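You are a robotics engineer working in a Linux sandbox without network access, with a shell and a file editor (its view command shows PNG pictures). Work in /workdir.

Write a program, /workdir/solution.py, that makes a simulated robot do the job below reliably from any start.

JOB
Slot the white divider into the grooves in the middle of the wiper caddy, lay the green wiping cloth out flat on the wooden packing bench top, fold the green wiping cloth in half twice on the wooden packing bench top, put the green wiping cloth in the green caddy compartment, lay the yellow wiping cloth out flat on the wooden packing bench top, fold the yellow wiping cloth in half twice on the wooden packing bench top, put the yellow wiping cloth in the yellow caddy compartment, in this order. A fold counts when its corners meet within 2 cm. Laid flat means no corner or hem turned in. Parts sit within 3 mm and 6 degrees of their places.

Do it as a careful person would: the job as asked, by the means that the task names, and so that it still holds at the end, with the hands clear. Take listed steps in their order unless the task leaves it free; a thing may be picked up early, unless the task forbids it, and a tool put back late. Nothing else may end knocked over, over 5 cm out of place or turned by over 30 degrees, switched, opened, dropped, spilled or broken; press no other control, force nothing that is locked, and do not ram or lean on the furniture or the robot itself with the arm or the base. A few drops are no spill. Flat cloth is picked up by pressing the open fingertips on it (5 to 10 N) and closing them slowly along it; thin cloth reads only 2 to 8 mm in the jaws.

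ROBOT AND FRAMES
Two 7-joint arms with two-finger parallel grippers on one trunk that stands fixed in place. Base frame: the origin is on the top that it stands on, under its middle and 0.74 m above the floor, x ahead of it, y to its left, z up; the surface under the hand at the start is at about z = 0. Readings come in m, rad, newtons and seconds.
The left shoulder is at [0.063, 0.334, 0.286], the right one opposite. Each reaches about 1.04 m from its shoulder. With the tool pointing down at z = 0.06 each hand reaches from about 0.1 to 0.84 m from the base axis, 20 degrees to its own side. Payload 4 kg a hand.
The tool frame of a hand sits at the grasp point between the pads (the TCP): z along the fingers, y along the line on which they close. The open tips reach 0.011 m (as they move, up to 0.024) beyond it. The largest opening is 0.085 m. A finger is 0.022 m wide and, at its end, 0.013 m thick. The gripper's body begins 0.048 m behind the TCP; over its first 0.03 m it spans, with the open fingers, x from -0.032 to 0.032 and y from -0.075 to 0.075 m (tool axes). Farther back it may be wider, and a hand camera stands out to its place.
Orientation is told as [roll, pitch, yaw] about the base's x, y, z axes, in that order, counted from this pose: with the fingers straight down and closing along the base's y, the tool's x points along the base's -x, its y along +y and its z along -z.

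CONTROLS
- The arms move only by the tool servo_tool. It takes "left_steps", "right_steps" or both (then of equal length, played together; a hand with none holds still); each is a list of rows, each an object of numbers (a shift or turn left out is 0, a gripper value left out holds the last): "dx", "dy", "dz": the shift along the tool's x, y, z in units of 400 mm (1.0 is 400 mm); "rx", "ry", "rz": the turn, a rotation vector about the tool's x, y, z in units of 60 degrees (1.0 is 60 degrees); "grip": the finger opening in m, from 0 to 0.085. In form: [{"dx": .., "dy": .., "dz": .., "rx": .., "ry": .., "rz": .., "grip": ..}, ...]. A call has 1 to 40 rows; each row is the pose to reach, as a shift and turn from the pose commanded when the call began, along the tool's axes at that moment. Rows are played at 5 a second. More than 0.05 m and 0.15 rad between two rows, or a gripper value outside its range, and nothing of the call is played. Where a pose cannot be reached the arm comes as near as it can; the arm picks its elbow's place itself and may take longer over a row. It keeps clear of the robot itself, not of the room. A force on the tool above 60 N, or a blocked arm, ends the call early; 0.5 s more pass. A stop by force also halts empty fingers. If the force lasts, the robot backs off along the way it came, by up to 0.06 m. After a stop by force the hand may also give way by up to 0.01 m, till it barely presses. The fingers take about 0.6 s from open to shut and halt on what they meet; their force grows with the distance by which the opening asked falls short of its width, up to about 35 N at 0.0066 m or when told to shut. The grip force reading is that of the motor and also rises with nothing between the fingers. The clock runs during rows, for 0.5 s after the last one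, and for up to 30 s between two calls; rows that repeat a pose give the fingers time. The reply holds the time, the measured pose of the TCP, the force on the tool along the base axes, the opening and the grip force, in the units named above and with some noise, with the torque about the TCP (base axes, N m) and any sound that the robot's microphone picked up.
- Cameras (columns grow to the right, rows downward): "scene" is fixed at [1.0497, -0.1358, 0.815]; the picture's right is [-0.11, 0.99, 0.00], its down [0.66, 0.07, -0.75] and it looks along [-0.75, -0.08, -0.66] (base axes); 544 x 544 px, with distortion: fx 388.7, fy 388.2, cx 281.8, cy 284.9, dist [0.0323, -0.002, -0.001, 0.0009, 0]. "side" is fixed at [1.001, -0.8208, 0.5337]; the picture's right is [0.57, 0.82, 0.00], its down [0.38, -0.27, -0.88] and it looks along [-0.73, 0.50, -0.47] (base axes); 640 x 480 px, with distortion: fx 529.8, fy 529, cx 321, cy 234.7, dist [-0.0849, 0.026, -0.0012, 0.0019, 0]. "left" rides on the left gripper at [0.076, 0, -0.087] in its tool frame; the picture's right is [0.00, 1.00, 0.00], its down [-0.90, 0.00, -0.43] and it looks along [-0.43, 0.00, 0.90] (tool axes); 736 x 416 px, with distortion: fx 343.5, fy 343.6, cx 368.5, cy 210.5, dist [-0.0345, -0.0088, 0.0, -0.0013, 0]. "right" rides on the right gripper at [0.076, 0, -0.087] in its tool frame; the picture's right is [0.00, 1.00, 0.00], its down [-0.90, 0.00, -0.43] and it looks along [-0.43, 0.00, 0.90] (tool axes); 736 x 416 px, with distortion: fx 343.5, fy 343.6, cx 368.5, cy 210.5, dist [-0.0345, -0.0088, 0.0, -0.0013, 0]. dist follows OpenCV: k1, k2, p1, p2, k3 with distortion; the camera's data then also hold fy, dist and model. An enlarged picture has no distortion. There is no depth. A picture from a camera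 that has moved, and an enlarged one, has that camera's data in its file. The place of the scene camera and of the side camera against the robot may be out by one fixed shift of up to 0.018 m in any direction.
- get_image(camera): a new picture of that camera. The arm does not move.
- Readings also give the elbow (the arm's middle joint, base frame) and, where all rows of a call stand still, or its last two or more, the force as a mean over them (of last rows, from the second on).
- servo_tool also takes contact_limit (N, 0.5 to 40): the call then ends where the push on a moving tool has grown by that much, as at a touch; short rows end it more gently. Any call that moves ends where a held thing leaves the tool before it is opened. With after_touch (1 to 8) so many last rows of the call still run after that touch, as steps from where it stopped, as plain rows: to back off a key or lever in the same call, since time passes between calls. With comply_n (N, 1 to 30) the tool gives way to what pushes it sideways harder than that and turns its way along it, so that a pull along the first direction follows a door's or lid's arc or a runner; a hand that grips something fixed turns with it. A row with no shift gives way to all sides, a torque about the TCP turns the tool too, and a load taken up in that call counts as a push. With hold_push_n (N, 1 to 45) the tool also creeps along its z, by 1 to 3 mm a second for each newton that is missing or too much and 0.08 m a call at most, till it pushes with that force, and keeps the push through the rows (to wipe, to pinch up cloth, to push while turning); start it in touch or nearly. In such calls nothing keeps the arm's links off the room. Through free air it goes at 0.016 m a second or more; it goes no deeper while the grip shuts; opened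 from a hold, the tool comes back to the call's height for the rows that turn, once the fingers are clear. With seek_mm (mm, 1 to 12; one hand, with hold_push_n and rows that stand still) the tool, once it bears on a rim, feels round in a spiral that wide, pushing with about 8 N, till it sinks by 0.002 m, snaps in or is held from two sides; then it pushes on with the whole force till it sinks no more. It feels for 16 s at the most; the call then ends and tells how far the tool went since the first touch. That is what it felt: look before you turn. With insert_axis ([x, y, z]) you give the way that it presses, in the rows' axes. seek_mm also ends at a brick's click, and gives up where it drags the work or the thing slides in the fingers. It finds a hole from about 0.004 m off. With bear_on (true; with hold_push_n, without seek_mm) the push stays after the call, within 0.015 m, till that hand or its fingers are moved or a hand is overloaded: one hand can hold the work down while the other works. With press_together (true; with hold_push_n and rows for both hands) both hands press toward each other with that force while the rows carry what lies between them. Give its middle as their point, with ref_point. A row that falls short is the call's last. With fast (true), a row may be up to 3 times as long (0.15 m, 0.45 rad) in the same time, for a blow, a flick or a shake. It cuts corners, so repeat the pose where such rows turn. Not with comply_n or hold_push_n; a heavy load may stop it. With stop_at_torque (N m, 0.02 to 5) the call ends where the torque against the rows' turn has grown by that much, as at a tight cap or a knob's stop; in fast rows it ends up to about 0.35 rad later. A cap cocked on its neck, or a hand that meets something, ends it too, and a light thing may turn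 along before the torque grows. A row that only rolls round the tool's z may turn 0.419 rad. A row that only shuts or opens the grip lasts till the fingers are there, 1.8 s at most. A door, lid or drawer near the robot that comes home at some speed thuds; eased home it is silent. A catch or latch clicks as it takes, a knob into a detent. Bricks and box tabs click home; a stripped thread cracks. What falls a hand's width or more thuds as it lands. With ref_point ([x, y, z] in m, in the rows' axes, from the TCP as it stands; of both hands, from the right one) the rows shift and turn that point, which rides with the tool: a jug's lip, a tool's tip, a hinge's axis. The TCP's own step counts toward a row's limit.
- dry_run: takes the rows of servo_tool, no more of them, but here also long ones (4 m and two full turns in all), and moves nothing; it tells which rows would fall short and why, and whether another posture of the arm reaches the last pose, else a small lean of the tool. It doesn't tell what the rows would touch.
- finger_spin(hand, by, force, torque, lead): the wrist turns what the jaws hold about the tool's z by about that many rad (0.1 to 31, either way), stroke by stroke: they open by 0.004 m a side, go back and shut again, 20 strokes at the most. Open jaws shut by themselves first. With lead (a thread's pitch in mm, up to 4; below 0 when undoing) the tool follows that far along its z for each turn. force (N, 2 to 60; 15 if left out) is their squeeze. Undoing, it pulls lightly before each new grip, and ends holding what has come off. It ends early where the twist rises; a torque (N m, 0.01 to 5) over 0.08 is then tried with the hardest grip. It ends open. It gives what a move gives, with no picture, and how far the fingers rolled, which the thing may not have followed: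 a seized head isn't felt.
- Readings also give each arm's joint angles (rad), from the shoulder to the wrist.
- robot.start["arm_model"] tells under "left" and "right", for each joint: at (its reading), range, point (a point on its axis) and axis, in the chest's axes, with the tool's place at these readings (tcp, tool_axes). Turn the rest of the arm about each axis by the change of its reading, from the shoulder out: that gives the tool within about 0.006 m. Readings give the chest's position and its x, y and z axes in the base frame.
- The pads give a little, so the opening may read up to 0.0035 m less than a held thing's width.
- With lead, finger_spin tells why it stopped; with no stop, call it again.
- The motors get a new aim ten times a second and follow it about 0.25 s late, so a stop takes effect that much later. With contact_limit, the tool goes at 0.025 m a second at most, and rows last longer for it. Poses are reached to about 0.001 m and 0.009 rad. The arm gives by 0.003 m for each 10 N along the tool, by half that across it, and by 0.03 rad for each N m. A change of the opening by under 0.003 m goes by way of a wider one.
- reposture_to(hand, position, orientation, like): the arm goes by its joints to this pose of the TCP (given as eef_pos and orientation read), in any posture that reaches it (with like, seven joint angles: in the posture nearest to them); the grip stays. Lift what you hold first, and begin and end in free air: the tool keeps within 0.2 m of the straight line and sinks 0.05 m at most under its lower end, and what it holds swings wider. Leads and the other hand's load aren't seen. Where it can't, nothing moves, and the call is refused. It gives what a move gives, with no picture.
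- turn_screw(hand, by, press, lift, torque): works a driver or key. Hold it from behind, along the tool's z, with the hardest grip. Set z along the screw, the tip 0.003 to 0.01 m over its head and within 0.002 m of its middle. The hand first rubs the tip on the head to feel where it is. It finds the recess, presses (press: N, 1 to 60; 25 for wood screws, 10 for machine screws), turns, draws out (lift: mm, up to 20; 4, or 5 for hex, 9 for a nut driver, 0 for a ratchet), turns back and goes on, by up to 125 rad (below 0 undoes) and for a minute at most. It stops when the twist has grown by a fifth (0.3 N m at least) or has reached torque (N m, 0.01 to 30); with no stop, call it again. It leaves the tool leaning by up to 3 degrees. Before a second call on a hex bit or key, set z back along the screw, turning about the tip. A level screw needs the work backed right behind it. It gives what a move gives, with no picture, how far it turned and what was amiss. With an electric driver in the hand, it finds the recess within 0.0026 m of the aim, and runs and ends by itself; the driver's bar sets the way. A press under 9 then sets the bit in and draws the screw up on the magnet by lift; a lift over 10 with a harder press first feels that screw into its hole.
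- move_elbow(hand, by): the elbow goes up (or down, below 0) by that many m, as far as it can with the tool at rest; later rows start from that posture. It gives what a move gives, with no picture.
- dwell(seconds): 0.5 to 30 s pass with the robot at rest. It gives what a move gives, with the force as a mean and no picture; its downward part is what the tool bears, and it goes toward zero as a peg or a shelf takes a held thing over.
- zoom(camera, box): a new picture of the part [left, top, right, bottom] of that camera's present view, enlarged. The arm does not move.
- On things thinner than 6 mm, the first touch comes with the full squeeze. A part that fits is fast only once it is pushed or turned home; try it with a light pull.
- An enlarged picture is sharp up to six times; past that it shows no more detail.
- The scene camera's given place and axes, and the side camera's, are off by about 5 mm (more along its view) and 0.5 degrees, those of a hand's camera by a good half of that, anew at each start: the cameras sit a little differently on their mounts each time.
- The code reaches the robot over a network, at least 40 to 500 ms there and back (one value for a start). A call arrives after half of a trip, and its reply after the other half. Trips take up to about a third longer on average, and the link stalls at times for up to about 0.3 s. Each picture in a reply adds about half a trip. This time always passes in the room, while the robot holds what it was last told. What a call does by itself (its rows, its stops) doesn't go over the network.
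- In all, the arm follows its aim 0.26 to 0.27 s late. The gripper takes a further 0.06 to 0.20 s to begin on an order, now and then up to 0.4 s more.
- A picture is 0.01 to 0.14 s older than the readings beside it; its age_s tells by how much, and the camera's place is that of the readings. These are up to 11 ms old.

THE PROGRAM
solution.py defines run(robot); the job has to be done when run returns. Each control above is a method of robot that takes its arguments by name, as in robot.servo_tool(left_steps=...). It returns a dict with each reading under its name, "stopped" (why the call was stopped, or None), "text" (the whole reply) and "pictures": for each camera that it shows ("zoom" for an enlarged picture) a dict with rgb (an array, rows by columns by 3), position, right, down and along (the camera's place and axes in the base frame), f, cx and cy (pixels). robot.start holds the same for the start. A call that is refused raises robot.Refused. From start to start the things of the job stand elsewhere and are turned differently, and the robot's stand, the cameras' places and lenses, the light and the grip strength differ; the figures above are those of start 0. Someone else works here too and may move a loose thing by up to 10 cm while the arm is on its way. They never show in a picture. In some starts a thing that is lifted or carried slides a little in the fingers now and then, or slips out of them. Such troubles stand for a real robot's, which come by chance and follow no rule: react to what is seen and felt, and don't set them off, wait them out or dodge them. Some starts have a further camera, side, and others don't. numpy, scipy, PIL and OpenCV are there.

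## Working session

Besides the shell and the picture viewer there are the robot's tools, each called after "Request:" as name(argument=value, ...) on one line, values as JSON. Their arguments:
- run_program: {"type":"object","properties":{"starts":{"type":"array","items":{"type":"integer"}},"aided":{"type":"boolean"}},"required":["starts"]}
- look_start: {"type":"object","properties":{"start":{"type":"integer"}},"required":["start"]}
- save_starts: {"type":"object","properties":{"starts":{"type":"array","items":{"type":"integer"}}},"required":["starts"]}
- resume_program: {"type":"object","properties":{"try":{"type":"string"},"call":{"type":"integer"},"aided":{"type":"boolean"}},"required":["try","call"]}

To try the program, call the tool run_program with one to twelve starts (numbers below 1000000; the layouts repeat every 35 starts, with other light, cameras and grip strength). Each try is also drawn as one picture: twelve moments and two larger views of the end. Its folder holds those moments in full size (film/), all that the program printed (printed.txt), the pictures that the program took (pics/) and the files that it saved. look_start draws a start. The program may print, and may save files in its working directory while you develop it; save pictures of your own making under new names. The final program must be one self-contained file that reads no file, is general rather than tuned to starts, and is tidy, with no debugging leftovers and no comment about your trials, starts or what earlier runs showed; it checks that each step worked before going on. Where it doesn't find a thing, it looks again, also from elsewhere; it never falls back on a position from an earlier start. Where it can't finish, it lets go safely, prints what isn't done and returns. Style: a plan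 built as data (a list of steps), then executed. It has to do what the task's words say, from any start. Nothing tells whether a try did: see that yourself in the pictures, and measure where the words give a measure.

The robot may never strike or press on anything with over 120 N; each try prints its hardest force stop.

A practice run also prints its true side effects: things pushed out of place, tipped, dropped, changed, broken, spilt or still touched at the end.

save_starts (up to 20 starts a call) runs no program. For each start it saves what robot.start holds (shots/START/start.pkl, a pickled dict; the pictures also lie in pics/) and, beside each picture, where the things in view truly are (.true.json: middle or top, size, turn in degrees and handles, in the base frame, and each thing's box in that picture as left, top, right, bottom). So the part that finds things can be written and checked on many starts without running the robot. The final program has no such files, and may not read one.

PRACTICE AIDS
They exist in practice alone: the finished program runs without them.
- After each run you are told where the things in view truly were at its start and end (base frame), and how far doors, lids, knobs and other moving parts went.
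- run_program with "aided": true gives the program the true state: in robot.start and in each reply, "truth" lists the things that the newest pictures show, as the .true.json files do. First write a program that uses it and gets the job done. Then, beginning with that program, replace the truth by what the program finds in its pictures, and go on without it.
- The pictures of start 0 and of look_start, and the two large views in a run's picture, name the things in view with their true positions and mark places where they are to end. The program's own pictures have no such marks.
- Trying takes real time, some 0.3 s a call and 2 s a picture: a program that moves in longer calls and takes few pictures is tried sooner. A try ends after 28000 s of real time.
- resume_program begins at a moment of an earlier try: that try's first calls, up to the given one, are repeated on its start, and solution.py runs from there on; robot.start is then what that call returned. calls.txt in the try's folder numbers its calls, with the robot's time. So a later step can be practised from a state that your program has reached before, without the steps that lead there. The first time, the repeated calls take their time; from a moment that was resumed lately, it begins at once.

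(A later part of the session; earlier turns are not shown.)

Request:
run_program(starts=[210,211,213,224])

```text
start 210: the program ran to its end; ended at 1325 s after 454 calls; force stops 0; side effects: none; picture: runs/110_start210/film.png
truly, at the start (base frame, m): white divider middle [0.409, 0.117, 0.018], turned -48.0 degrees; green wiping cloth middle [0.433, -0.723, 0.016]; wooden packing bench top top [0.17, -0.225, 0.0], turned -90.0 degrees; green caddy compartment top [0.44, -0.085, 0.004], turned 90.0 degrees; yellow wiping cloth middle [0.128, -0.664, 0.022]; yellow caddy compartment top [0.25, -0.085, 0.004], turned 90.0 degrees; wiper caddy middle [0.345, -0.085, 0.02], turned 90.0 degrees
truly, at the end (base frame, m): white divider middle [0.344, -0.086, 0.022], turned -90.0 degrees; green wiping cloth middle [0.434, -0.088, 0.011]; wooden packing bench top top [0.17, -0.225, 0.0], turned -90.0 degrees; green caddy compartment top [0.439, -0.085, 0.004], turned 90.0 degrees; yellow wiping cloth middle [0.328, 0.17, 0.011]; yellow caddy compartment top [0.249, -0.085, 0.004], turned 90.0 degrees; wiper caddy middle [0.344, -0.085, 0.02], turned 90.0 degrees; short silver tube middle [0.203, 0.53, 0.063], turned 90.0 degrees; short black tube middle [0.145, 0.53, 0.063], turned 90.0 degrees; short black tube middle [0.261, 0.53, 0.063], turned 90.0 degrees; short black tube middle [0.087, 0.53, 0.063], turned 90.0 degrees; filler tool head middle [0.139, 0.65, 0.249], slid to 0.0 (shut 0.0, open 0.04); short black tube middle [0.029, 0.53, 0.063], turned 90.0 degrees; loose chain link middle [0.403, 0.23, -0.193], turned 87.0 degrees
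truly, parts that move: filler tool head slides from 0 (shut) to 40 (open) mm: 0 at the start, 0 to 0 on the way, 0 at the end; filler carriage slides from 0 (shut) to 407 (open) mm: 0 at the start, 0 to 0 on the way, 0 at the end
Could not lay the green cloth out flat: the green cloth would not lie flat.
EXC SystemError('dev time limit')

start 211: the program ran to its end; ended at 1319 s after 457 calls; force stops 0; side effects: none; picture: runs/110_start211/film.png
truly, at the start (base frame, m): white divider middle [0.487, 0.121, 0.018], turned 96.0 degrees; green wiping cloth middle [0.454, -0.647, 0.015]; wooden packing bench top top [0.17, -0.225, 0.0], turned -90.0 degrees; green caddy compartment top [0.44, -0.085, 0.004], turned 90.0 degrees; yellow wiping cloth middle [0.125, -0.607, 0.021]; yellow caddy compartment top [0.25, -0.085, 0.004], turned 90.0 degrees; wiper caddy middle [0.345, -0.085, 0.02], turned 90.0 degrees
truly, at the end (base frame, m): white divider middle [0.345, -0.089, 0.022], turned 90.0 degrees; green wiping cloth middle [0.378, 0.173, 0.002]; wooden packing bench top top [0.17, -0.225, 0.0], turned -90.0 degrees; green caddy compartment top [0.44, -0.091, 0.004], turned 89.0 degrees; yellow wiping cloth middle [0.125, -0.607, 0.021]; yellow caddy compartment top [0.25, -0.089, 0.004], turned 89.0 degrees; wiper caddy middle [0.345, -0.09, 0.02], turned 89.0 degrees; white crossbar middle [0.402, 0.045, -0.199], turned 90.0 degrees; white crossbar middle [0.402, -0.007, -0.199], turned 86.0 degrees; loose chain link middle [0.403, 0.23, -0.193], turned 87.0 degrees; white crossbar middle [0.402, -0.059, -0.199], turned 93.0 degrees; chain kit board middle [0.31, -0.085, -0.215], turned 90.0 degrees; white crossbar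 middle [0.402, -0.111, -0.199], turned 90.0 degrees; white crossbar middle [0.402, -0.163, -0.199], turned 86.0 degrees; short black tube middle [0.261, 0.53, 0.063], turned 90.0 degrees
truly, parts that move: filler tool head slides from 0 (shut) to 40 (open) mm: 0 at the start, 0 to 0 on the way, 0 at the end; filler carriage slides from 0 (shut) to 407 (open) mm: 0 at the start, 0 to 0 on the way, 0 at the end
Could not put the green cloth in its compartment: the cloth could not be taken at the bench's edge.
Could not fold the green cloth in half again: the cloth does not lie smooth.
EXC SystemError('dev time limit')

start 213: the program ran to its end; ended at 1340 s after 520 calls; force stops 0; side effects: none; picture: runs/110_start213/film.png
truly, at the start (base frame, m): white divider middle [0.333, 0.166, 0.018], turned -176.0 degrees; green wiping cloth middle [0.449, -0.617, 0.018]; wooden packing bench top top [0.17, -0.225, 0.0], turned -90.0 degrees; green caddy compartment top [0.44, -0.085, 0.004], turned 90.0 degrees; yellow wiping cloth middle [0.128, -0.624, 0.021]; yellow caddy compartment top [0.25, -0.085, 0.004], turned 90.0 degrees; wiper caddy middle [0.345, -0.085, 0.02], turned 90.0 degrees
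truly, at the end (base frame, m): white divider middle [0.344, -0.084, 0.022], turned 90.0 degrees; green wiping cloth middle [0.354, 0.155, 0.011]; wooden packing bench top top [0.17, -0.225, 0.0], turned -90.0 degrees; green caddy compartment top [0.439, -0.085, 0.004], turned 90.0 degrees; yellow wiping cloth middle [0.128, -0.624, 0.021]; yellow caddy compartment top [0.249, -0.085, 0.004], turned 90.0 degrees; wiper caddy middle [0.344, -0.085, 0.02], turned 90.0 degrees; short black tube middle [0.261, 0.53, 0.063], turned 90.0 degrees; short silver tube middle [0.203, 0.53, 0.063], turned 90.0 degrees; short black tube middle [0.145, 0.53, 0.063], turned 90.0 degrees; loose chain link middle [0.305, 0.23, -0.193], turned -94.0 degrees; loose chain link middle [0.403, 0.23, -0.193], turned 87.0 degrees; short black tube middle [0.087, 0.53, 0.063], turned 90.0 degrees; white crossbar middle [0.402, 0.045, -0.199], turned 90.0 degrees; white crossbar middle [0.402, -0.007, -0.199], turned 86.0 degrees; short black tube middle [0.029, 0.53, 0.063], turned 90.0 degrees
truly, parts that move: filler tool head slides from 0 (shut) to 40 (open) mm: 0 at the start, 0 to 0 on the way, 0 at the end; filler carriage slides from 0 (shut) to 407 (open) mm: 0 at the start, 0 to 0 on the way, 0 at the end
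Could not put the green cloth in its compartment: the cloth could not be taken at the bench's edge.
Could not put the green cloth in its compartment: the cloth could not be taken at the bench's edge.
EXC SystemError('dev time limit')

start 224: the program ran to its end; ended at 1287 s after 506 calls; force stops 0; side effects: none; picture: runs/110_start224/film.png
truly, at the start (base frame, m): white divider middle [0.321, 0.529, 0.018], turned -72.0 degrees; green wiping cloth middle [0.409, -0.253, 0.019]; wooden packing bench top top [0.17, 0.175, 0.0], turned -90.0 degrees; green caddy compartment top [0.44, 0.315, 0.004], turned 90.0 degrees; yellow wiping cloth middle [0.168, -0.218, 0.018]; yellow caddy compartment top [0.25, 0.315, 0.004], turned 90.0 degrees; wiper caddy middle [0.345, 0.315, 0.02], turned 90.0 degrees
truly, at the end (base frame, m): white divider middle [0.343, 0.319, 0.022], turned 90.0 degrees; green wiping cloth middle [0.437, 0.328, 0.008]; wooden packing bench top top [0.17, 0.175, 0.0], turned -90.0 degrees; green caddy compartment top [0.438, 0.319, 0.004], turned 90.0 degrees; yellow wiping cloth middle [0.241, 0.322, 0.008]; yellow caddy compartment top [0.248, 0.319, 0.004], turned 90.0 degrees; wiper caddy middle [0.343, 0.319, 0.02], turned 90.0 degrees
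Could not slot the divider into the caddy: the divider did not go down in its grooves.
Could not slot the divider into the caddy: the divider did not go down in its grooves.
Could not fold the green cloth in half again: the corners do not meet.
```

```bash
cd /workdir; for s in 210 211; do echo == $s; cut -c1-170 runs/110_start$s/log.txt | grep -v -E "spread|settle|^\[[0-9]+\] pinch"; done | head -330
```

```text
== 210
[0] STEP find the caddy and the cloths
[30] caddy [0.345, -0.086] 0.004 edge 0.564 [0.396, 0.19] 0.975 bias {'left': [0.002, 0.001, 0.0], 'right': [-0.002, -0.002, -0.0]}
[30] STEP slot the divider into the caddy
[40] divider [0.408, 0.1162, -47.8669, 0.1752, 0.0154]
[58] in [0.344, -0.086, 0.016] [-0.5, 0.1, 1.4]
[66] seated [0.0005, -0.0007, -0.0006, -0.0007]
[66] STEP lay the green cloth out flat
[74] look 1 g area 0.416 at [0.416, -0.71] flaws [2.0, 4.1, 6.2, 6.5] hems [7.2] box [0.191, 0.197] misfit [0.047, 0.06] relief 0.90
[74] PICK flaw 1.678 right
[118] look 2 g area 0.409 at [0.383, 0.2] flaws [1.5, 5.0, 9.2] hems [5.5] box [0.319, 0.122] misfit [0.053, 0.07] relief 0.47
[118] RELAY cost 5.38 span 0.263 turn 1.723 way -1.0
[165] look 3 g area 0.516 at [0.351, 0.154] flaws [1.4, 4.3, 6.3, 6.5] hems [5.5] box [0.248, 0.213] misfit [0.083, 0.118] relief 0.59
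[165] RELAY cost 6.59 span 0.153 turn 0.629 way 1.0
[182] TROUBLE a pinch missed the cloth
[199] look 4 g area 0.524 at [0.356, 0.156] flaws [2.8, 3.5, 6.7] hems [5.4] box [0.251, 0.21] misfit [0.082, 0.116] relief 0.48
[199] RELAY cost 7.846 span 0.188 turn -0.861 way 1.0
[242] look 5 g area 0.830 at [0.441, 0.203] flaws [1.4, 2.2, 7.8, 9.3] hems [4.8] box [0.253, 0.264] misfit [0.032, 0.042] relief 0.56
[242] RELAY cost 4.962 span 0.151 turn -1.654 way -1.0
[289] look 6 g area 0.845 at [0.397, 0.162] flaws [1.0, 3.6, 4.7, 6.5] hems [3.0] box [0.26, 0.272] misfit [0.047, 0.067] relief 0.42
[289] RELAY cost 6.948 span 0.239 turn 1.402 way -1.0
[334] look 7 g area 0.800 at [0.396, 0.188] flaws [1.0, 5.5, 5.7, 10.2] hems [2.7] box [0.259, 0.265] misfit [0.043, 0.056] relief 0.53
[334] RELAY cost 2.409 span 0.246 turn 1.69 way -1.0
[379] look 8 g area 0.991 at [0.396, 0.171] flaws [1.2, 1.5, 2.0, 5.8] hems [2.3] box [0.273, 0.272] misfit [0.009, 0.012] relief 0.16
[379] RELAY cost 2.582 span 0.27 turn 1.596 way -1.0
[420] look 9 g area 0.992 at [0.397, 0.184] flaws [1.0, 1.2, 1.8, 4.6] hems [2.2] box [0.274, 0.272] misfit [0.01, 0.015] relief 0.08
[420] RELAY cost 2.151 span 0.272 turn 1.582 way -1.0
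[464] look 10 g area 0.985 at [0.41, 0.178] flaws [0.9, 1.1, 2.5, 4.6] hems [1.8] box [0.274, 0.272] misfit [0.011, 0.013] relief 0.18
[464] IRON left [0.757, 0.653] 0.08
[480] look 11 g area 0.994 at [0.446, 0.209] flaws [1.0, 1.2, 2.1] hems [1.8] box [0.273, 0.274] misfit [0.006, 0.007] relief 0.13
[480] IRON left [0.743, 0.669] 0.08
[495] look 12 g area 0.940 at [0.453, 0.219] flaws [1.1, 2.0, 4.4, 5.0] hems [2.7] box [0.263, 0.273] misfit [0.02, 0.016] relief 0.40
[495] RELAY cost 3.101 span 0.246 turn -1.493 way -1.0
[514]   !left p=[0.331, 0.187, 0.182] miss=0.175 1.07 f=[0.5, 0.1, 0.0] gap=0.0 q=[-0.3, 0.23, -0.92, 2.06, 0.22, 0.95, -0.25] stopped in row 9 (left hand): the held thin
[514]   !right p=[0.523, 0.085, 0.185] miss=0.172 1.07 f=[0.3, -0.3, 3.0] gap=0.0026 q=[0.86, 0.84, 0.33, 0.92, -0.24, 1.42, -1.13] stopped in row 9 (left hand): the held
[514] TROUBLE stopped in row 9 (left hand): the held thing left the tool; the commanded pose is now the measured one
[541] look 13 g area 0.422 at [0.361, 0.228] flaws [3.6, 6.2, 10.7] hems [10.0] box [0.287, 0.154] misfit [0.06, 0.077] relief 0.81
[541] RELAY cost 9.657 span 0.227 turn 1.246 way -1.0
[586] look 14 g area 0.514 at [0.344, 0.162] flaws [1.4, 3.5, 7.2, 7.4] hems [5.7] box [0.194, 0.261] misfit [0.076, 0.107] relief 0.67
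[586] RELAY cost 7.201 span 0.134 turn 0.89 way 1.0
[604]   !left p=[0.442, 0.138, 0.049] miss=0.273 0.89 f=[3.0, -0.4, 3.0] gap=0.0 q=[-0.02, 0.77, -0.49, 1.72, 0.12, 0.87, -1.1] stopped in row 4 (left hand): the held thi
[604]   !right p=[0.37, 0.085, 0.049] miss=0.259 0.88 f=[0.4, 1.8, 4.3] gap=0.0019 q=[1.07, 0.62, 0.12, 1.92, 0.06, 0.31, -0.34] stopped in row 4 (left hand): the held th
[604] TROUBLE stopped in row 4 (left hand): the held thing left the tool; the commanded pose is now the measured one
[621] look 15 g area 0.475 at [0.352, 0.146] flaws [3.1, 4.0] hems [7.8] box [0.188, 0.252] misfit [0.073, 0.1] relief 0.72
[621] RELAY cost 10.125 span 0.264 turn -0.519 way 1.0
[635] TROUBLE a pinch missed the cloth
[650] look 16 g area 0.478 at [0.357, 0.153] flaws [3.3, 3.6] hems [8.1] box [0.183, 0.255] misfit [0.071, 0.097] relief 0.65
[650] RELAY cost 11.344 span 0.211 turn -0.469 way 1.0
[668] TROUBLE a pinch missed the cloth
[684] look 17 g area 0.479 at [0.36, 0.153] flaws [3.0, 3.7, 7.8, 10.0] hems [7.6] box [0.178, 0.265] misfit [0.07, 0.093] relief 0.62
[684] RELAY cost 10.886 span 0.135 turn -0.385 way 1.0
[724] look 18 g area 0.395 at [0.464, 0.203] flaws [2.1, 4.0] hems [8.5] box [0.182, 0.217] misfit [0.062, 0.088] relief 0.89
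[724] RELAY cost 10.441 span 0.139 turn -0.8 way 1.0
[765] look 19 g area 0.427 at [0.472, 0.138] flaws [8.1, 8.6, 9.8, 10.6] hems [11.6] box [0.279, 0.138] misfit [0.044, 0.063] relief 0.64
[765] RELAY cost 11.219 span 0.199 turn 0.986 way -1.0
[811] look 20 g area 0.437 at [0.36, 0.247] flaws [4.7, 5.2, 6.2, 8.7] hems [8.4] box [0.237, 0.175] misfit [0.059, 0.083] relief 0.70
[811] RELAY cost 9.52 span 0.137 turn 0.815 way 1.0
[849] FAILED the green cloth would not lie flat
[858] STEP lay the green cloth out flat
[862] look 21 g area 0.798 at [0.431, 0.159] flaws [1.8, 5.9, 6.0, 6.8] hems [4.4] box [0.256, 0.254] misfit [0.027, 0.037] relief 0.43
[862] RELAY cost 4.831 span 0.204 turn -1.522 way -1.0
[909] look 22 g area 0.895 at [0.41, 0.243] flaws [1.9, 2.6, 3.3, 4.9] hems [3.7] box [0.265, 0.268] misfit [0.033, 0.045] relief 0.21
[909] RELAY cost 4.759 span 0.253 turn -1.752 way -1.0
[951] look 23 g area 0.962 at [0.413, 0.178] flaws [1.0, 1.6, 4.3, 4.9] hems [2.1] box [0.271, 0.27] misfit [0.012, 0.016] relief 0.20
[951] IRON left [0.787, 0.617] 0.08
[966] look 24 g area 0.973 at [0.448, 0.21] flaws [1.0, 1.3, 3.1, 3.9] hems [1.9] box [0.271, 0.273] misfit [0.014, 0.017] relief 0.23
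[966] IRON left [0.989, 0.148] 0.08
[984] look 25 g area 0.960 at [0.451, 0.21] flaws [0.9, 1.4, 3.0, 5.2] hems [2.0] box [0.27, 0.272] misfit [0.019, 0.022] relief 0.39
[984] RELAY cost 2.067 span 0.258 turn -1.425 way -1.0
[1029] look 26 g area 0.982 at [0.405, 0.18] flaws [1.5, 2.0, 2.4, 3.1] hems [3.3] box [0.273, 0.272] misfit [0.01, 0.011] relief 0.14
[1029] IRON left [0.694, -0.72] 0.08
[1040] look 27 g area 0.994 at [0.412, 0.171] flaws [1.3, 1.6, 1.9, 2.0] hems [2.6] box [0.273, 0.274] misfit [0.004, 0.005] relief 0.08
[1040] FLAT
[1040] STEP fold the green cloth in half
[1067] look 28 g area 0.500 at [0.42, 0.207] flaws [1.8, 2.1, 3.2, 5.1] hems [3.1] box [0.276, 0.137] misfit [0.008, 0.012] relief 0.16
[1067] FOLD 1 extra [0.002, 0.0] overhang 0.001 gap 0.0 misfit [0.008, 0.012] relief 0.163
[1067] STEP fold the green cloth in half again
[1067] EDGE 0.567 0.564 off [-0.031, -0.004] -0.024 droop 0.0
[1081] look 29 g area 0.495 at [0.448, 0.21] flaws [1.6, 2.4, 4.9, 5.2] hems [3.1] box [0.272, 0.137] misfit [0.008, 0.011] relief 0.14
[1081] EDGE 0.568 0.564 off [-0.002, -0.001] -0.006 droop 0.004
[1089] scooped 0.0029 43.7 [-1.5, 0.1, 3.3] lean 0.62
[1094] placed 0.0024 0.121 [0.451, 0.209] -0.006
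[1100] look 31 g area 0.251 at [0.384, 0.212] flaws [2.5, 2.9, 3.3, 4.3] hems [8.8] box [0.137, 0.137] misfit [0.003, 0.005] relief 0.27
[1100] FOLD 2 extra [0.0, 0.0] overhang 0.0 gap 0.0 misfit [0.003, 0.005] relief 0.268
[1100] STEP put the green cloth in its compartment
[1112] caddy [0.344, -0.086] 0.004
[1112] EDGE 0.569 0.564 off [-0.146, 0.002] 0.0 droop 0.0
[1128] look 34 g area 0.248 at [0.528, 0.21] flaws [3.2, 3.3, 3.5, 4.1] hems [13.3] box [0.135, 0.137] misfit [0.003, 0.005] relief 0.29
[1128] EDGE 0.569 0.564 off [-0.001, -0.0] -0.007 droop 0.002
[1136] scooped 0.0039 43.9 [-0.6, -0.7, 3.2] lean 0.62
[1146] inside 0.0037 43.2 [-0.5, -1.0, 1.1]
[1153] look 37 g area 0.239 at [0.435, -0.089] flaws [2.6, 3.1, 4.0, 6.7] hems [12.8] box [0.134, 0.137] misfit [0.011, 0.01] relief 0.37
[1153] FOLD 2 extra [-0.003, -0.0] overhang 0.005 gap 0.0 misfit [0.011, 0.01] relief 0.367
[1153] STOW off [-0.004, -0.003] [0.071, 0.078]
[1153] STEP lay the yellow cloth out flat
[1166] look 40 y area 0.257 at [0.113, -0.669] flaws [4.2, 5.0, 5.1, 6.8] hems [] box [0.169, 0.15] misfit [0.068, 0.059] relief 0.94
[1166] PICK flaw 1.964 right
[1209] look 41 y area 0.312 at [0.318, 0.205] flaws [6.0, 8.6, 11.1, 11.1] hems [18.3] box [0.222, 0.134] misfit [0.051, 0.062] relief 0.88
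[1209] PICK flaw 1.645 right
[1246] look 42 y area 0.306 at [0.278, 0.187] flaws [4.1, 6.6, 7.7] hems [11.8] box [0.234, 0.11] misfit [0.022, 0.029] relief 0.84
[1246] RELAY cost 12.113 span 0.18 turn 1.448 way -1.0
[1295] look 43 y area 0.316 at [0.323, 0.117] flaws [4.8, 5.7, 8.5, 12.8] hems [] box [0.117, 0.249] misfit [0.03, 0.042] relief 0.96
[1295] PICK flaw 3.566 right
Traceback (most recent call last):
  File "solution.py", line 1298, in run
    _run(robot)
    ~~~~^^^^^^^
  File "solution.py", line 1245, in run
    action(job, *arguments)
    ~~~~~~^^^^^^^^^^^^^^^^^
  File "solution.py", line 989, in lay_flat
    view = self.look(colour)
  File "solution.py", line 1320, in _limited
    if self.bot.last["time_s"] > LIMIT: raise SystemError("dev time limit")
                                        ^^^^^^^^^^^^^^^^^^^^^^^^^^^^^^^^^^^
SystemError: dev time limit

== 211
[0] STEP find the caddy and the cloths
[24] caddy [0.344, -0.084] -0.002 edge 0.561 [0.393, 0.191] 0.96 bias {'left': [-0.003, -0.003, -0.001], 'right': [-0.001, -0.001, -0.0]}
[24] STEP slot the divider into the caddy
[35] divider [0.4864, 0.1217, 96.009, 0.1831, 0.0161]
[53] in [0.344, -0.084, 0.017] [-0.7, 0.4, 1.4]
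[60] seated [-0.0007, -0.0012, 0.0005, -0.0006]
[60] STEP lay the green cloth out flat
[65] look 1 g area 0.438 at [0.439, -0.63] flaws [1.1, 2.7, 5.2, 15.5] hems [6.5] box [0.216, 0.187] misfit [0.052, 0.064] relief 0.82
[65] PICK flaw 1.261 right
[105] look 2 g area 0.439 at [0.352, 0.172] flaws [1.0, 2.6, 5.6, 6.2] hems [5.1] box [0.32, 0.14] misfit [0.059, 0.052] relief 0.45
[105] RELAY cost 5.307 span 0.135 turn 1.28 way -1.0
[155] look 3 g area 0.789 at [0.383, 0.166] flaws [1.2, 2.4, 6.2, 8.0] hems [4.0] box [0.271, 0.241] misfit [0.044, 0.061] relief 0.60
[155] RELAY cost 4.147 span 0.186 turn 1.488 way -1.0
[195]   !left p=[0.287, 0.265, 0.014] miss=0.106 0.00 f=[0.0, -0.5, -0.5] gap=0.0595 q=[-0.05, 0.53, -0.43, 2.52, 1.04, 0.25, -2.88] stopped in row 2 (left hand): the hel
[195]   !right p=[0.287, 0.117, 0.016] miss=0.104 0.01 f=[0.9, 1.3, 2.7] gap=0.0558 q=[0.91, 0.76, -0.25, 1.74, 0.24, 0.58, 0.32] stopped in row 2 (left hand): the held t
[203] look 4 g area 0.784 at [0.392, 0.171] flaws [1.7, 2.0, 2.4, 10.3] hems [3.0] box [0.273, 0.225] misfit [0.024, 0.034] relief 0.62
[203] RELAY cost 3.349 span 0.275 turn 1.506 way -1.0
[251] look 5 g area 0.966 at [0.4, 0.185] flaws [1.0, 1.8, 4.0, 8.2] hems [2.3] box [0.273, 0.274] misfit [0.017, 0.02] relief 0.41
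[251] IRON right [-0.795, -0.607] 0.08
[264] look 6 g area 1.031 at [0.347, 0.147] flaws [0.9, 1.3, 3.1, 6.8] hems [1.9] box [0.283, 0.277] misfit [0.011, 0.012] relief 0.21
[264] RELAY cost 1.874 span 0.247 turn 1.589 way -1.0
[307] look 7 g area 0.987 at [0.421, 0.174] flaws [2.0, 4.2, 6.2, 8.5] hems [3.6] box [0.278, 0.278] misfit [0.035, 0.048] relief 0.26
[307] RELAY cost 5.061 span 0.189 turn -1.542 way -1.0
[356] look 8 g area 0.966 at [0.417, 0.227] flaws [2.4, 3.3, 4.1, 9.6] hems [3.9] box [0.27, 0.282] misfit [0.038, 0.054] relief 0.38
[356] RELAY cost 4.248 span 0.243 turn -1.554 way -1.0
[403] look 9 g area 0.986 at [0.404, 0.171] flaws [1.6, 2.2, 2.3, 3.6] hems [2.9] box [0.271, 0.279] misfit [0.014, 0.012] relief 0.67
[403] IRON right [-1.0, -0.017] 0.08
[416] look 10 g area 1.038 at [0.373, 0.164] flaws [1.5, 1.7, 2.1, 2.2] hems [2.8] box [0.28, 0.279] misfit [0.007, 0.007] relief 0.12
[416] FLAT
[416] STEP fold the green cloth in half
[448] look 11 g area 0.547 at [0.418, 0.206] flaws [1.4, 1.5, 1.7, 3.7] hems [2.1] box [0.287, 0.143] misfit [0.004, 0.006] relief 0.13
[448] FOLD 1 extra [0.008, 0.003] overhang 0.009 gap 0.011 misfit [0.004, 0.006] relief 0.128
[448] STEP fold the green cloth in half again
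[448] EDGE 0.572 0.561 off [-0.034, -0.004] 0.01 droop 0.0
[460] look 12 g area 0.543 at [0.45, 0.21] flaws [1.4, 1.6, 3.0, 3.8] hems [2.2] box [0.285, 0.143] misfit [0.005, 0.006] relief 0.13
[460] EDGE 0.571 0.561 off [-0.0, -0.0] -0.005 droop 0.002
[467] scooped 0.0029 24.8 [0.4, -0.1, 0.7] lean 0.62
[472] placed 0.0029 0.122 [0.45, 0.21] -0.005
[478] look 14 g area 0.274 at [0.376, 0.213] flaws [3.1, 3.1, 3.1, 3.2] hems [7.2] box [0.143, 0.144] misfit [0.003, 0.005] relief 0.34
[478] FOLD 2 extra [0.004, 0.004] overhang 0.005 gap 0.007 misfit [0.003, 0.005] relief 0.34
[478] STEP put the green cloth in its compartment
[489] caddy [0.345, -0.089] -0.01
[489] EDGE 0.574 0.561 off [-0.156, 0.004] 0.029 droop 0.0
[506] look 17 g area 0.261 at [0.528, 0.208] flaws [2.7, 3.2, 3.3, 4.1] hems [8.2] box [0.137, 0.143] misfit [0.005, 0.006] relief 0.31
[506] EDGE 0.569 0.561 off [0.005, -0.002] -0.011 droop 0.006
[517] look 19 g area 0.269 at [0.526, 0.209] flaws [2.5, 3.2, 3.4, 3.8] hems [7.6] box [0.141, 0.143] misfit [0.004, 0.006] relief 0.33
[517] EDGE 0.57 0.561 off [-0.0, -0.001] 0.0 droop 0.002
[526] scooped 0.0089 20.1 [-0.7, 0.8, 1.7] lean 0.62
[534] look 22 g area 0.247 at [0.529, 0.208] flaws [1.9, 2.9, 4.8, 5.0] hems [7.1] box [0.132, 0.143] misfit [0.008, 0.011] relief 0.34
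[534] EDGE 0.57 0.561 off [0.008, -0.001] -0.017 droop 0.012
[545] look 24 g area 0.267 at [0.527, 0.209] flaws [1.8, 3.1, 3.5, 4.4] hems [7.0] box [0.14, 0.143] misfit [0.005, 0.007] relief 0.32
[545] EDGE 0.569 0.561 off [0.002, -0.001] -0.012 droop 0.003
[554] scooped 0.0084 24.0 [-1.0, 0.1, 1.2] lean 0.62
[562] look 27 g area 0.244 at [0.528, 0.208] flaws [1.9, 3.1, 4.7, 4.9] hems [7.1] box [0.13, 0.143] misfit [0.009, 0.011] relief 0.32
[562] EDGE 0.569 0.561 off [0.01, -0.001] -0.007 droop 0.013
[573] look 29 g area 0.268 at [0.525, 0.209] flaws [1.8, 3.1, 3.3, 4.3] hems [7.0] box [0.14, 0.143] misfit [0.005, 0.007] relief 0.32
[573] FAILED the cloth could not be taken at the bench's edge
[579] STEP lay the green cloth out flat
[582] look 31 g area 0.268 at [0.525, 0.209] flaws [1.6, 3.3, 3.5, 4.2] hems [6.8] box [0.14, 0.143] misfit [0.004, 0.006] relief 0.31
[582] RELAY cost 6.027 span 0.134 turn 0.012 way -1.0
[601] TROUBLE a pinch missed the cloth
[616] look 32 g area 0.262 at [0.527, 0.21] flaws [1.9, 2.5, 3.7, 4.8] hems [7.7] box [0.139, 0.142] misfit [0.004, 0.004] relief 0.32
[616] PICK flaw 1.775 right
[652] look 33 g area 0.245 at [0.264, 0.169] flaws [2.3, 5.5, 6.2, 9.6] hems [] box [0.196, 0.104] misfit [0.016, 0.018] relief 0.82
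[652] PICK flaw 1.617 right
[690] look 34 g area 0.498 at [0.286, 0.155] flaws [2.6, 7.4, 7.5, 7.6] hems [10.4] box [0.185, 0.249] misfit [0.063, 0.08] relief 0.71
[690] RELAY cost 11.448 span 0.169 turn 0.674 way 1.0
[730] look 35 g area 0.439 at [0.419, 0.152] flaws [1.4, 5.6, 7.0, 7.4] hems [5.4] box [0.224, 0.186] misfit [0.051, 0.067] relief 0.59
[730] RELAY cost 5.174 span 0.181 turn 0.927 way -1.0
[776] look 36 g area 0.529 at [0.355, 0.204] flaws [1.8, 3.8, 5.5, 7.0] hems [5.2] box [0.231, 0.234] misfit [0.057, 0.076] relief 0.70
[776] RELAY cost 5.655 span 0.269 turn -1.797 way -1.0
[825] look 37 g area 0.999 at [0.403, 0.197] flaws [1.1, 1.2, 2.3, 2.5] hems [2.7] box [0.28, 0.272] misfit [0.011, 0.008] relief 0.21
[825] RELAY cost 2.411 span 0.269 turn -1.623 way -1.0
[871] look 38 g area 1.052 at [0.403, 0.188] flaws [0.9, 1.6, 1.9, 2.1] hems [2.3] box [0.28, 0.282] misfit [0.004, 0.005] relief 0.09
[871] FLAT
[871] STEP fold the green cloth in half
[901] look 39 g area 0.547 at [0.417, 0.206] flaws [1.0, 1.4, 1.5, 2.5] hems [2.3] box [0.286, 0.144] misfit [0.004, 0.006] relief 0.10
[901] FOLD 1 extra [0.005, 0.004] overhang 0.008 gap 0.008 misfit [0.004, 0.006] relief 0.096
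[901] STEP fold the green cloth in half again
[901] EDGE 0.572 0.561 off [-0.036, -0.004] -0.009 droop 0.0
[913] look 40 g area 0.539 at [0.449, 0.21] flaws [1.9, 2.5, 2.6, 3.4] hems [3.0] box [0.281, 0.144] misfit [0.004, 0.006] relief 0.20
[913] EDGE 0.571 0.561 off [-0.0, 0.0] 0.0 droop 0.005
[921] scooped 0.0016 8.6 [-0.1, -0.1, 0.9] lean 0.62
[926] placed 0.0016 0.122 [0.451, 0.21] 0.0
[931] look 42 g area 0.348 at [0.393, 0.203] flaws [2.4, 3.1, 4.8, 5.8] hems [13.2] box [0.192, 0.156] misfit [0.034, 0.047] relief 0.44
[931] FOLD 2 extra [0.052, 0.016] overhang 0.101 gap 0.019 misfit [0.034, 0.047] relief 0.44
[931] FAILED the cloth does not lie smooth
[942] STEP lay the green cloth out flat
[947] look 45 g area 0.346 at [0.392, 0.204] flaws [2.6, 3.1, 4.7, 5.8] hems [12.7] box [0.191, 0.156] misfit [0.034, 0.047] relief 0.42
[947] PICK flaw 1.554 right
[987] look 46 g area 0.414 at [0.377, 0.201] flaws [2.0, 6.9, 7.6, 10.5] hems [7.1] box [0.317, 0.135] misfit [0.051, 0.07] relief 0.56
[987] RELAY cost 8.164 span 0.135 turn -0.667 way 1.0
[1006] TROUBLE a pinch missed the cloth
[1022] look 47 g area 0.411 at [0.379, 0.202] flaws [2.6, 6.5, 7.2, 7.4] hems [8.2] box [0.315, 0.134] misfit [0.053, 0.071] relief 0.50
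[1022] RELAY cost 9.698 span 0.264 turn -1.431 way -1.0
[1075] look 48 g area 0.549 at [0.364, 0.157] flaws [1.5, 8.5, 8.8, 10.6] hems [5.6] box [0.194, 0.297] misfit [0.061, 0.086] relief 0.52
[1075] RELAY cost 7.173 span 0.176 turn -0.846 way 1.0
[1117] look 49 g area 0.862 at [0.418, 0.215] flaws [2.0, 3.4, 4.9, 10.3] hems [4.7] box [0.274, 0.243] misfit [0.019, 0.018] relief 0.44
[1117] RELAY cost 4.601 span 0.242 turn 1.52 way -1.0
[1162] look 50 g area 0.838 at [0.387, 0.208] flaws [1.9, 2.6, 8.3, 8.5] hems [3.5] box [0.236, 0.277] misfit [0.023, 0.028] relief 0.41
[1162] RELAY cost 5.349 span 0.159 turn -1.524 way -1.0
[1208] look 51 g area 0.670 at [0.383, 0.235] flaws [2.0, 2.6, 2.8, 5.8] hems [4.2] box [0.278, 0.19] misfit [0.02, 0.028] relief 0.53
[1208] RELAY cost 4.621 span 0.258 turn -1.77 way -1.0
[1262] look 52 g area 0.962 at [0.4, 0.185] flaws [2.3, 2.4, 11.0] hems [3.8] box [0.274, 0.274] misfit [0.024, 0.02] relief 0.41
[1262] RELAY cost 3.548 span 0.275 turn -1.539 way -1.0
[1307] look 53 g area 1.015 at [0.424, 0.192] flaws [2.1, 2.4, 6.5] hems [3.3] box [0.279, 0.277] misfit [0.012, 0.013] relief 0.27
[1307] IRON left [-0.991, -0.131] 0.08
Traceback (most recent call last):
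  File "solution.py", line 1298, in run
    _run(robot)
    ~~~~^^^^^^^
  File "solution.py", line 1245, in run
    action(job, *arguments)
    ~~~~~~^^^^^^^^^^^^^^^^^
  File "solution.py", line 989, in lay_flat
    view = self.look(colour)
  File "solution.py", line 1320, in _limited
    if self.bot.last["time_s"] > LIMIT: raise SystemError("dev time limit")
                                        ^^^^^^^^^^^^^^^^^^^^^^^^^^^^^^^^^^^
SystemError: dev time limit
```

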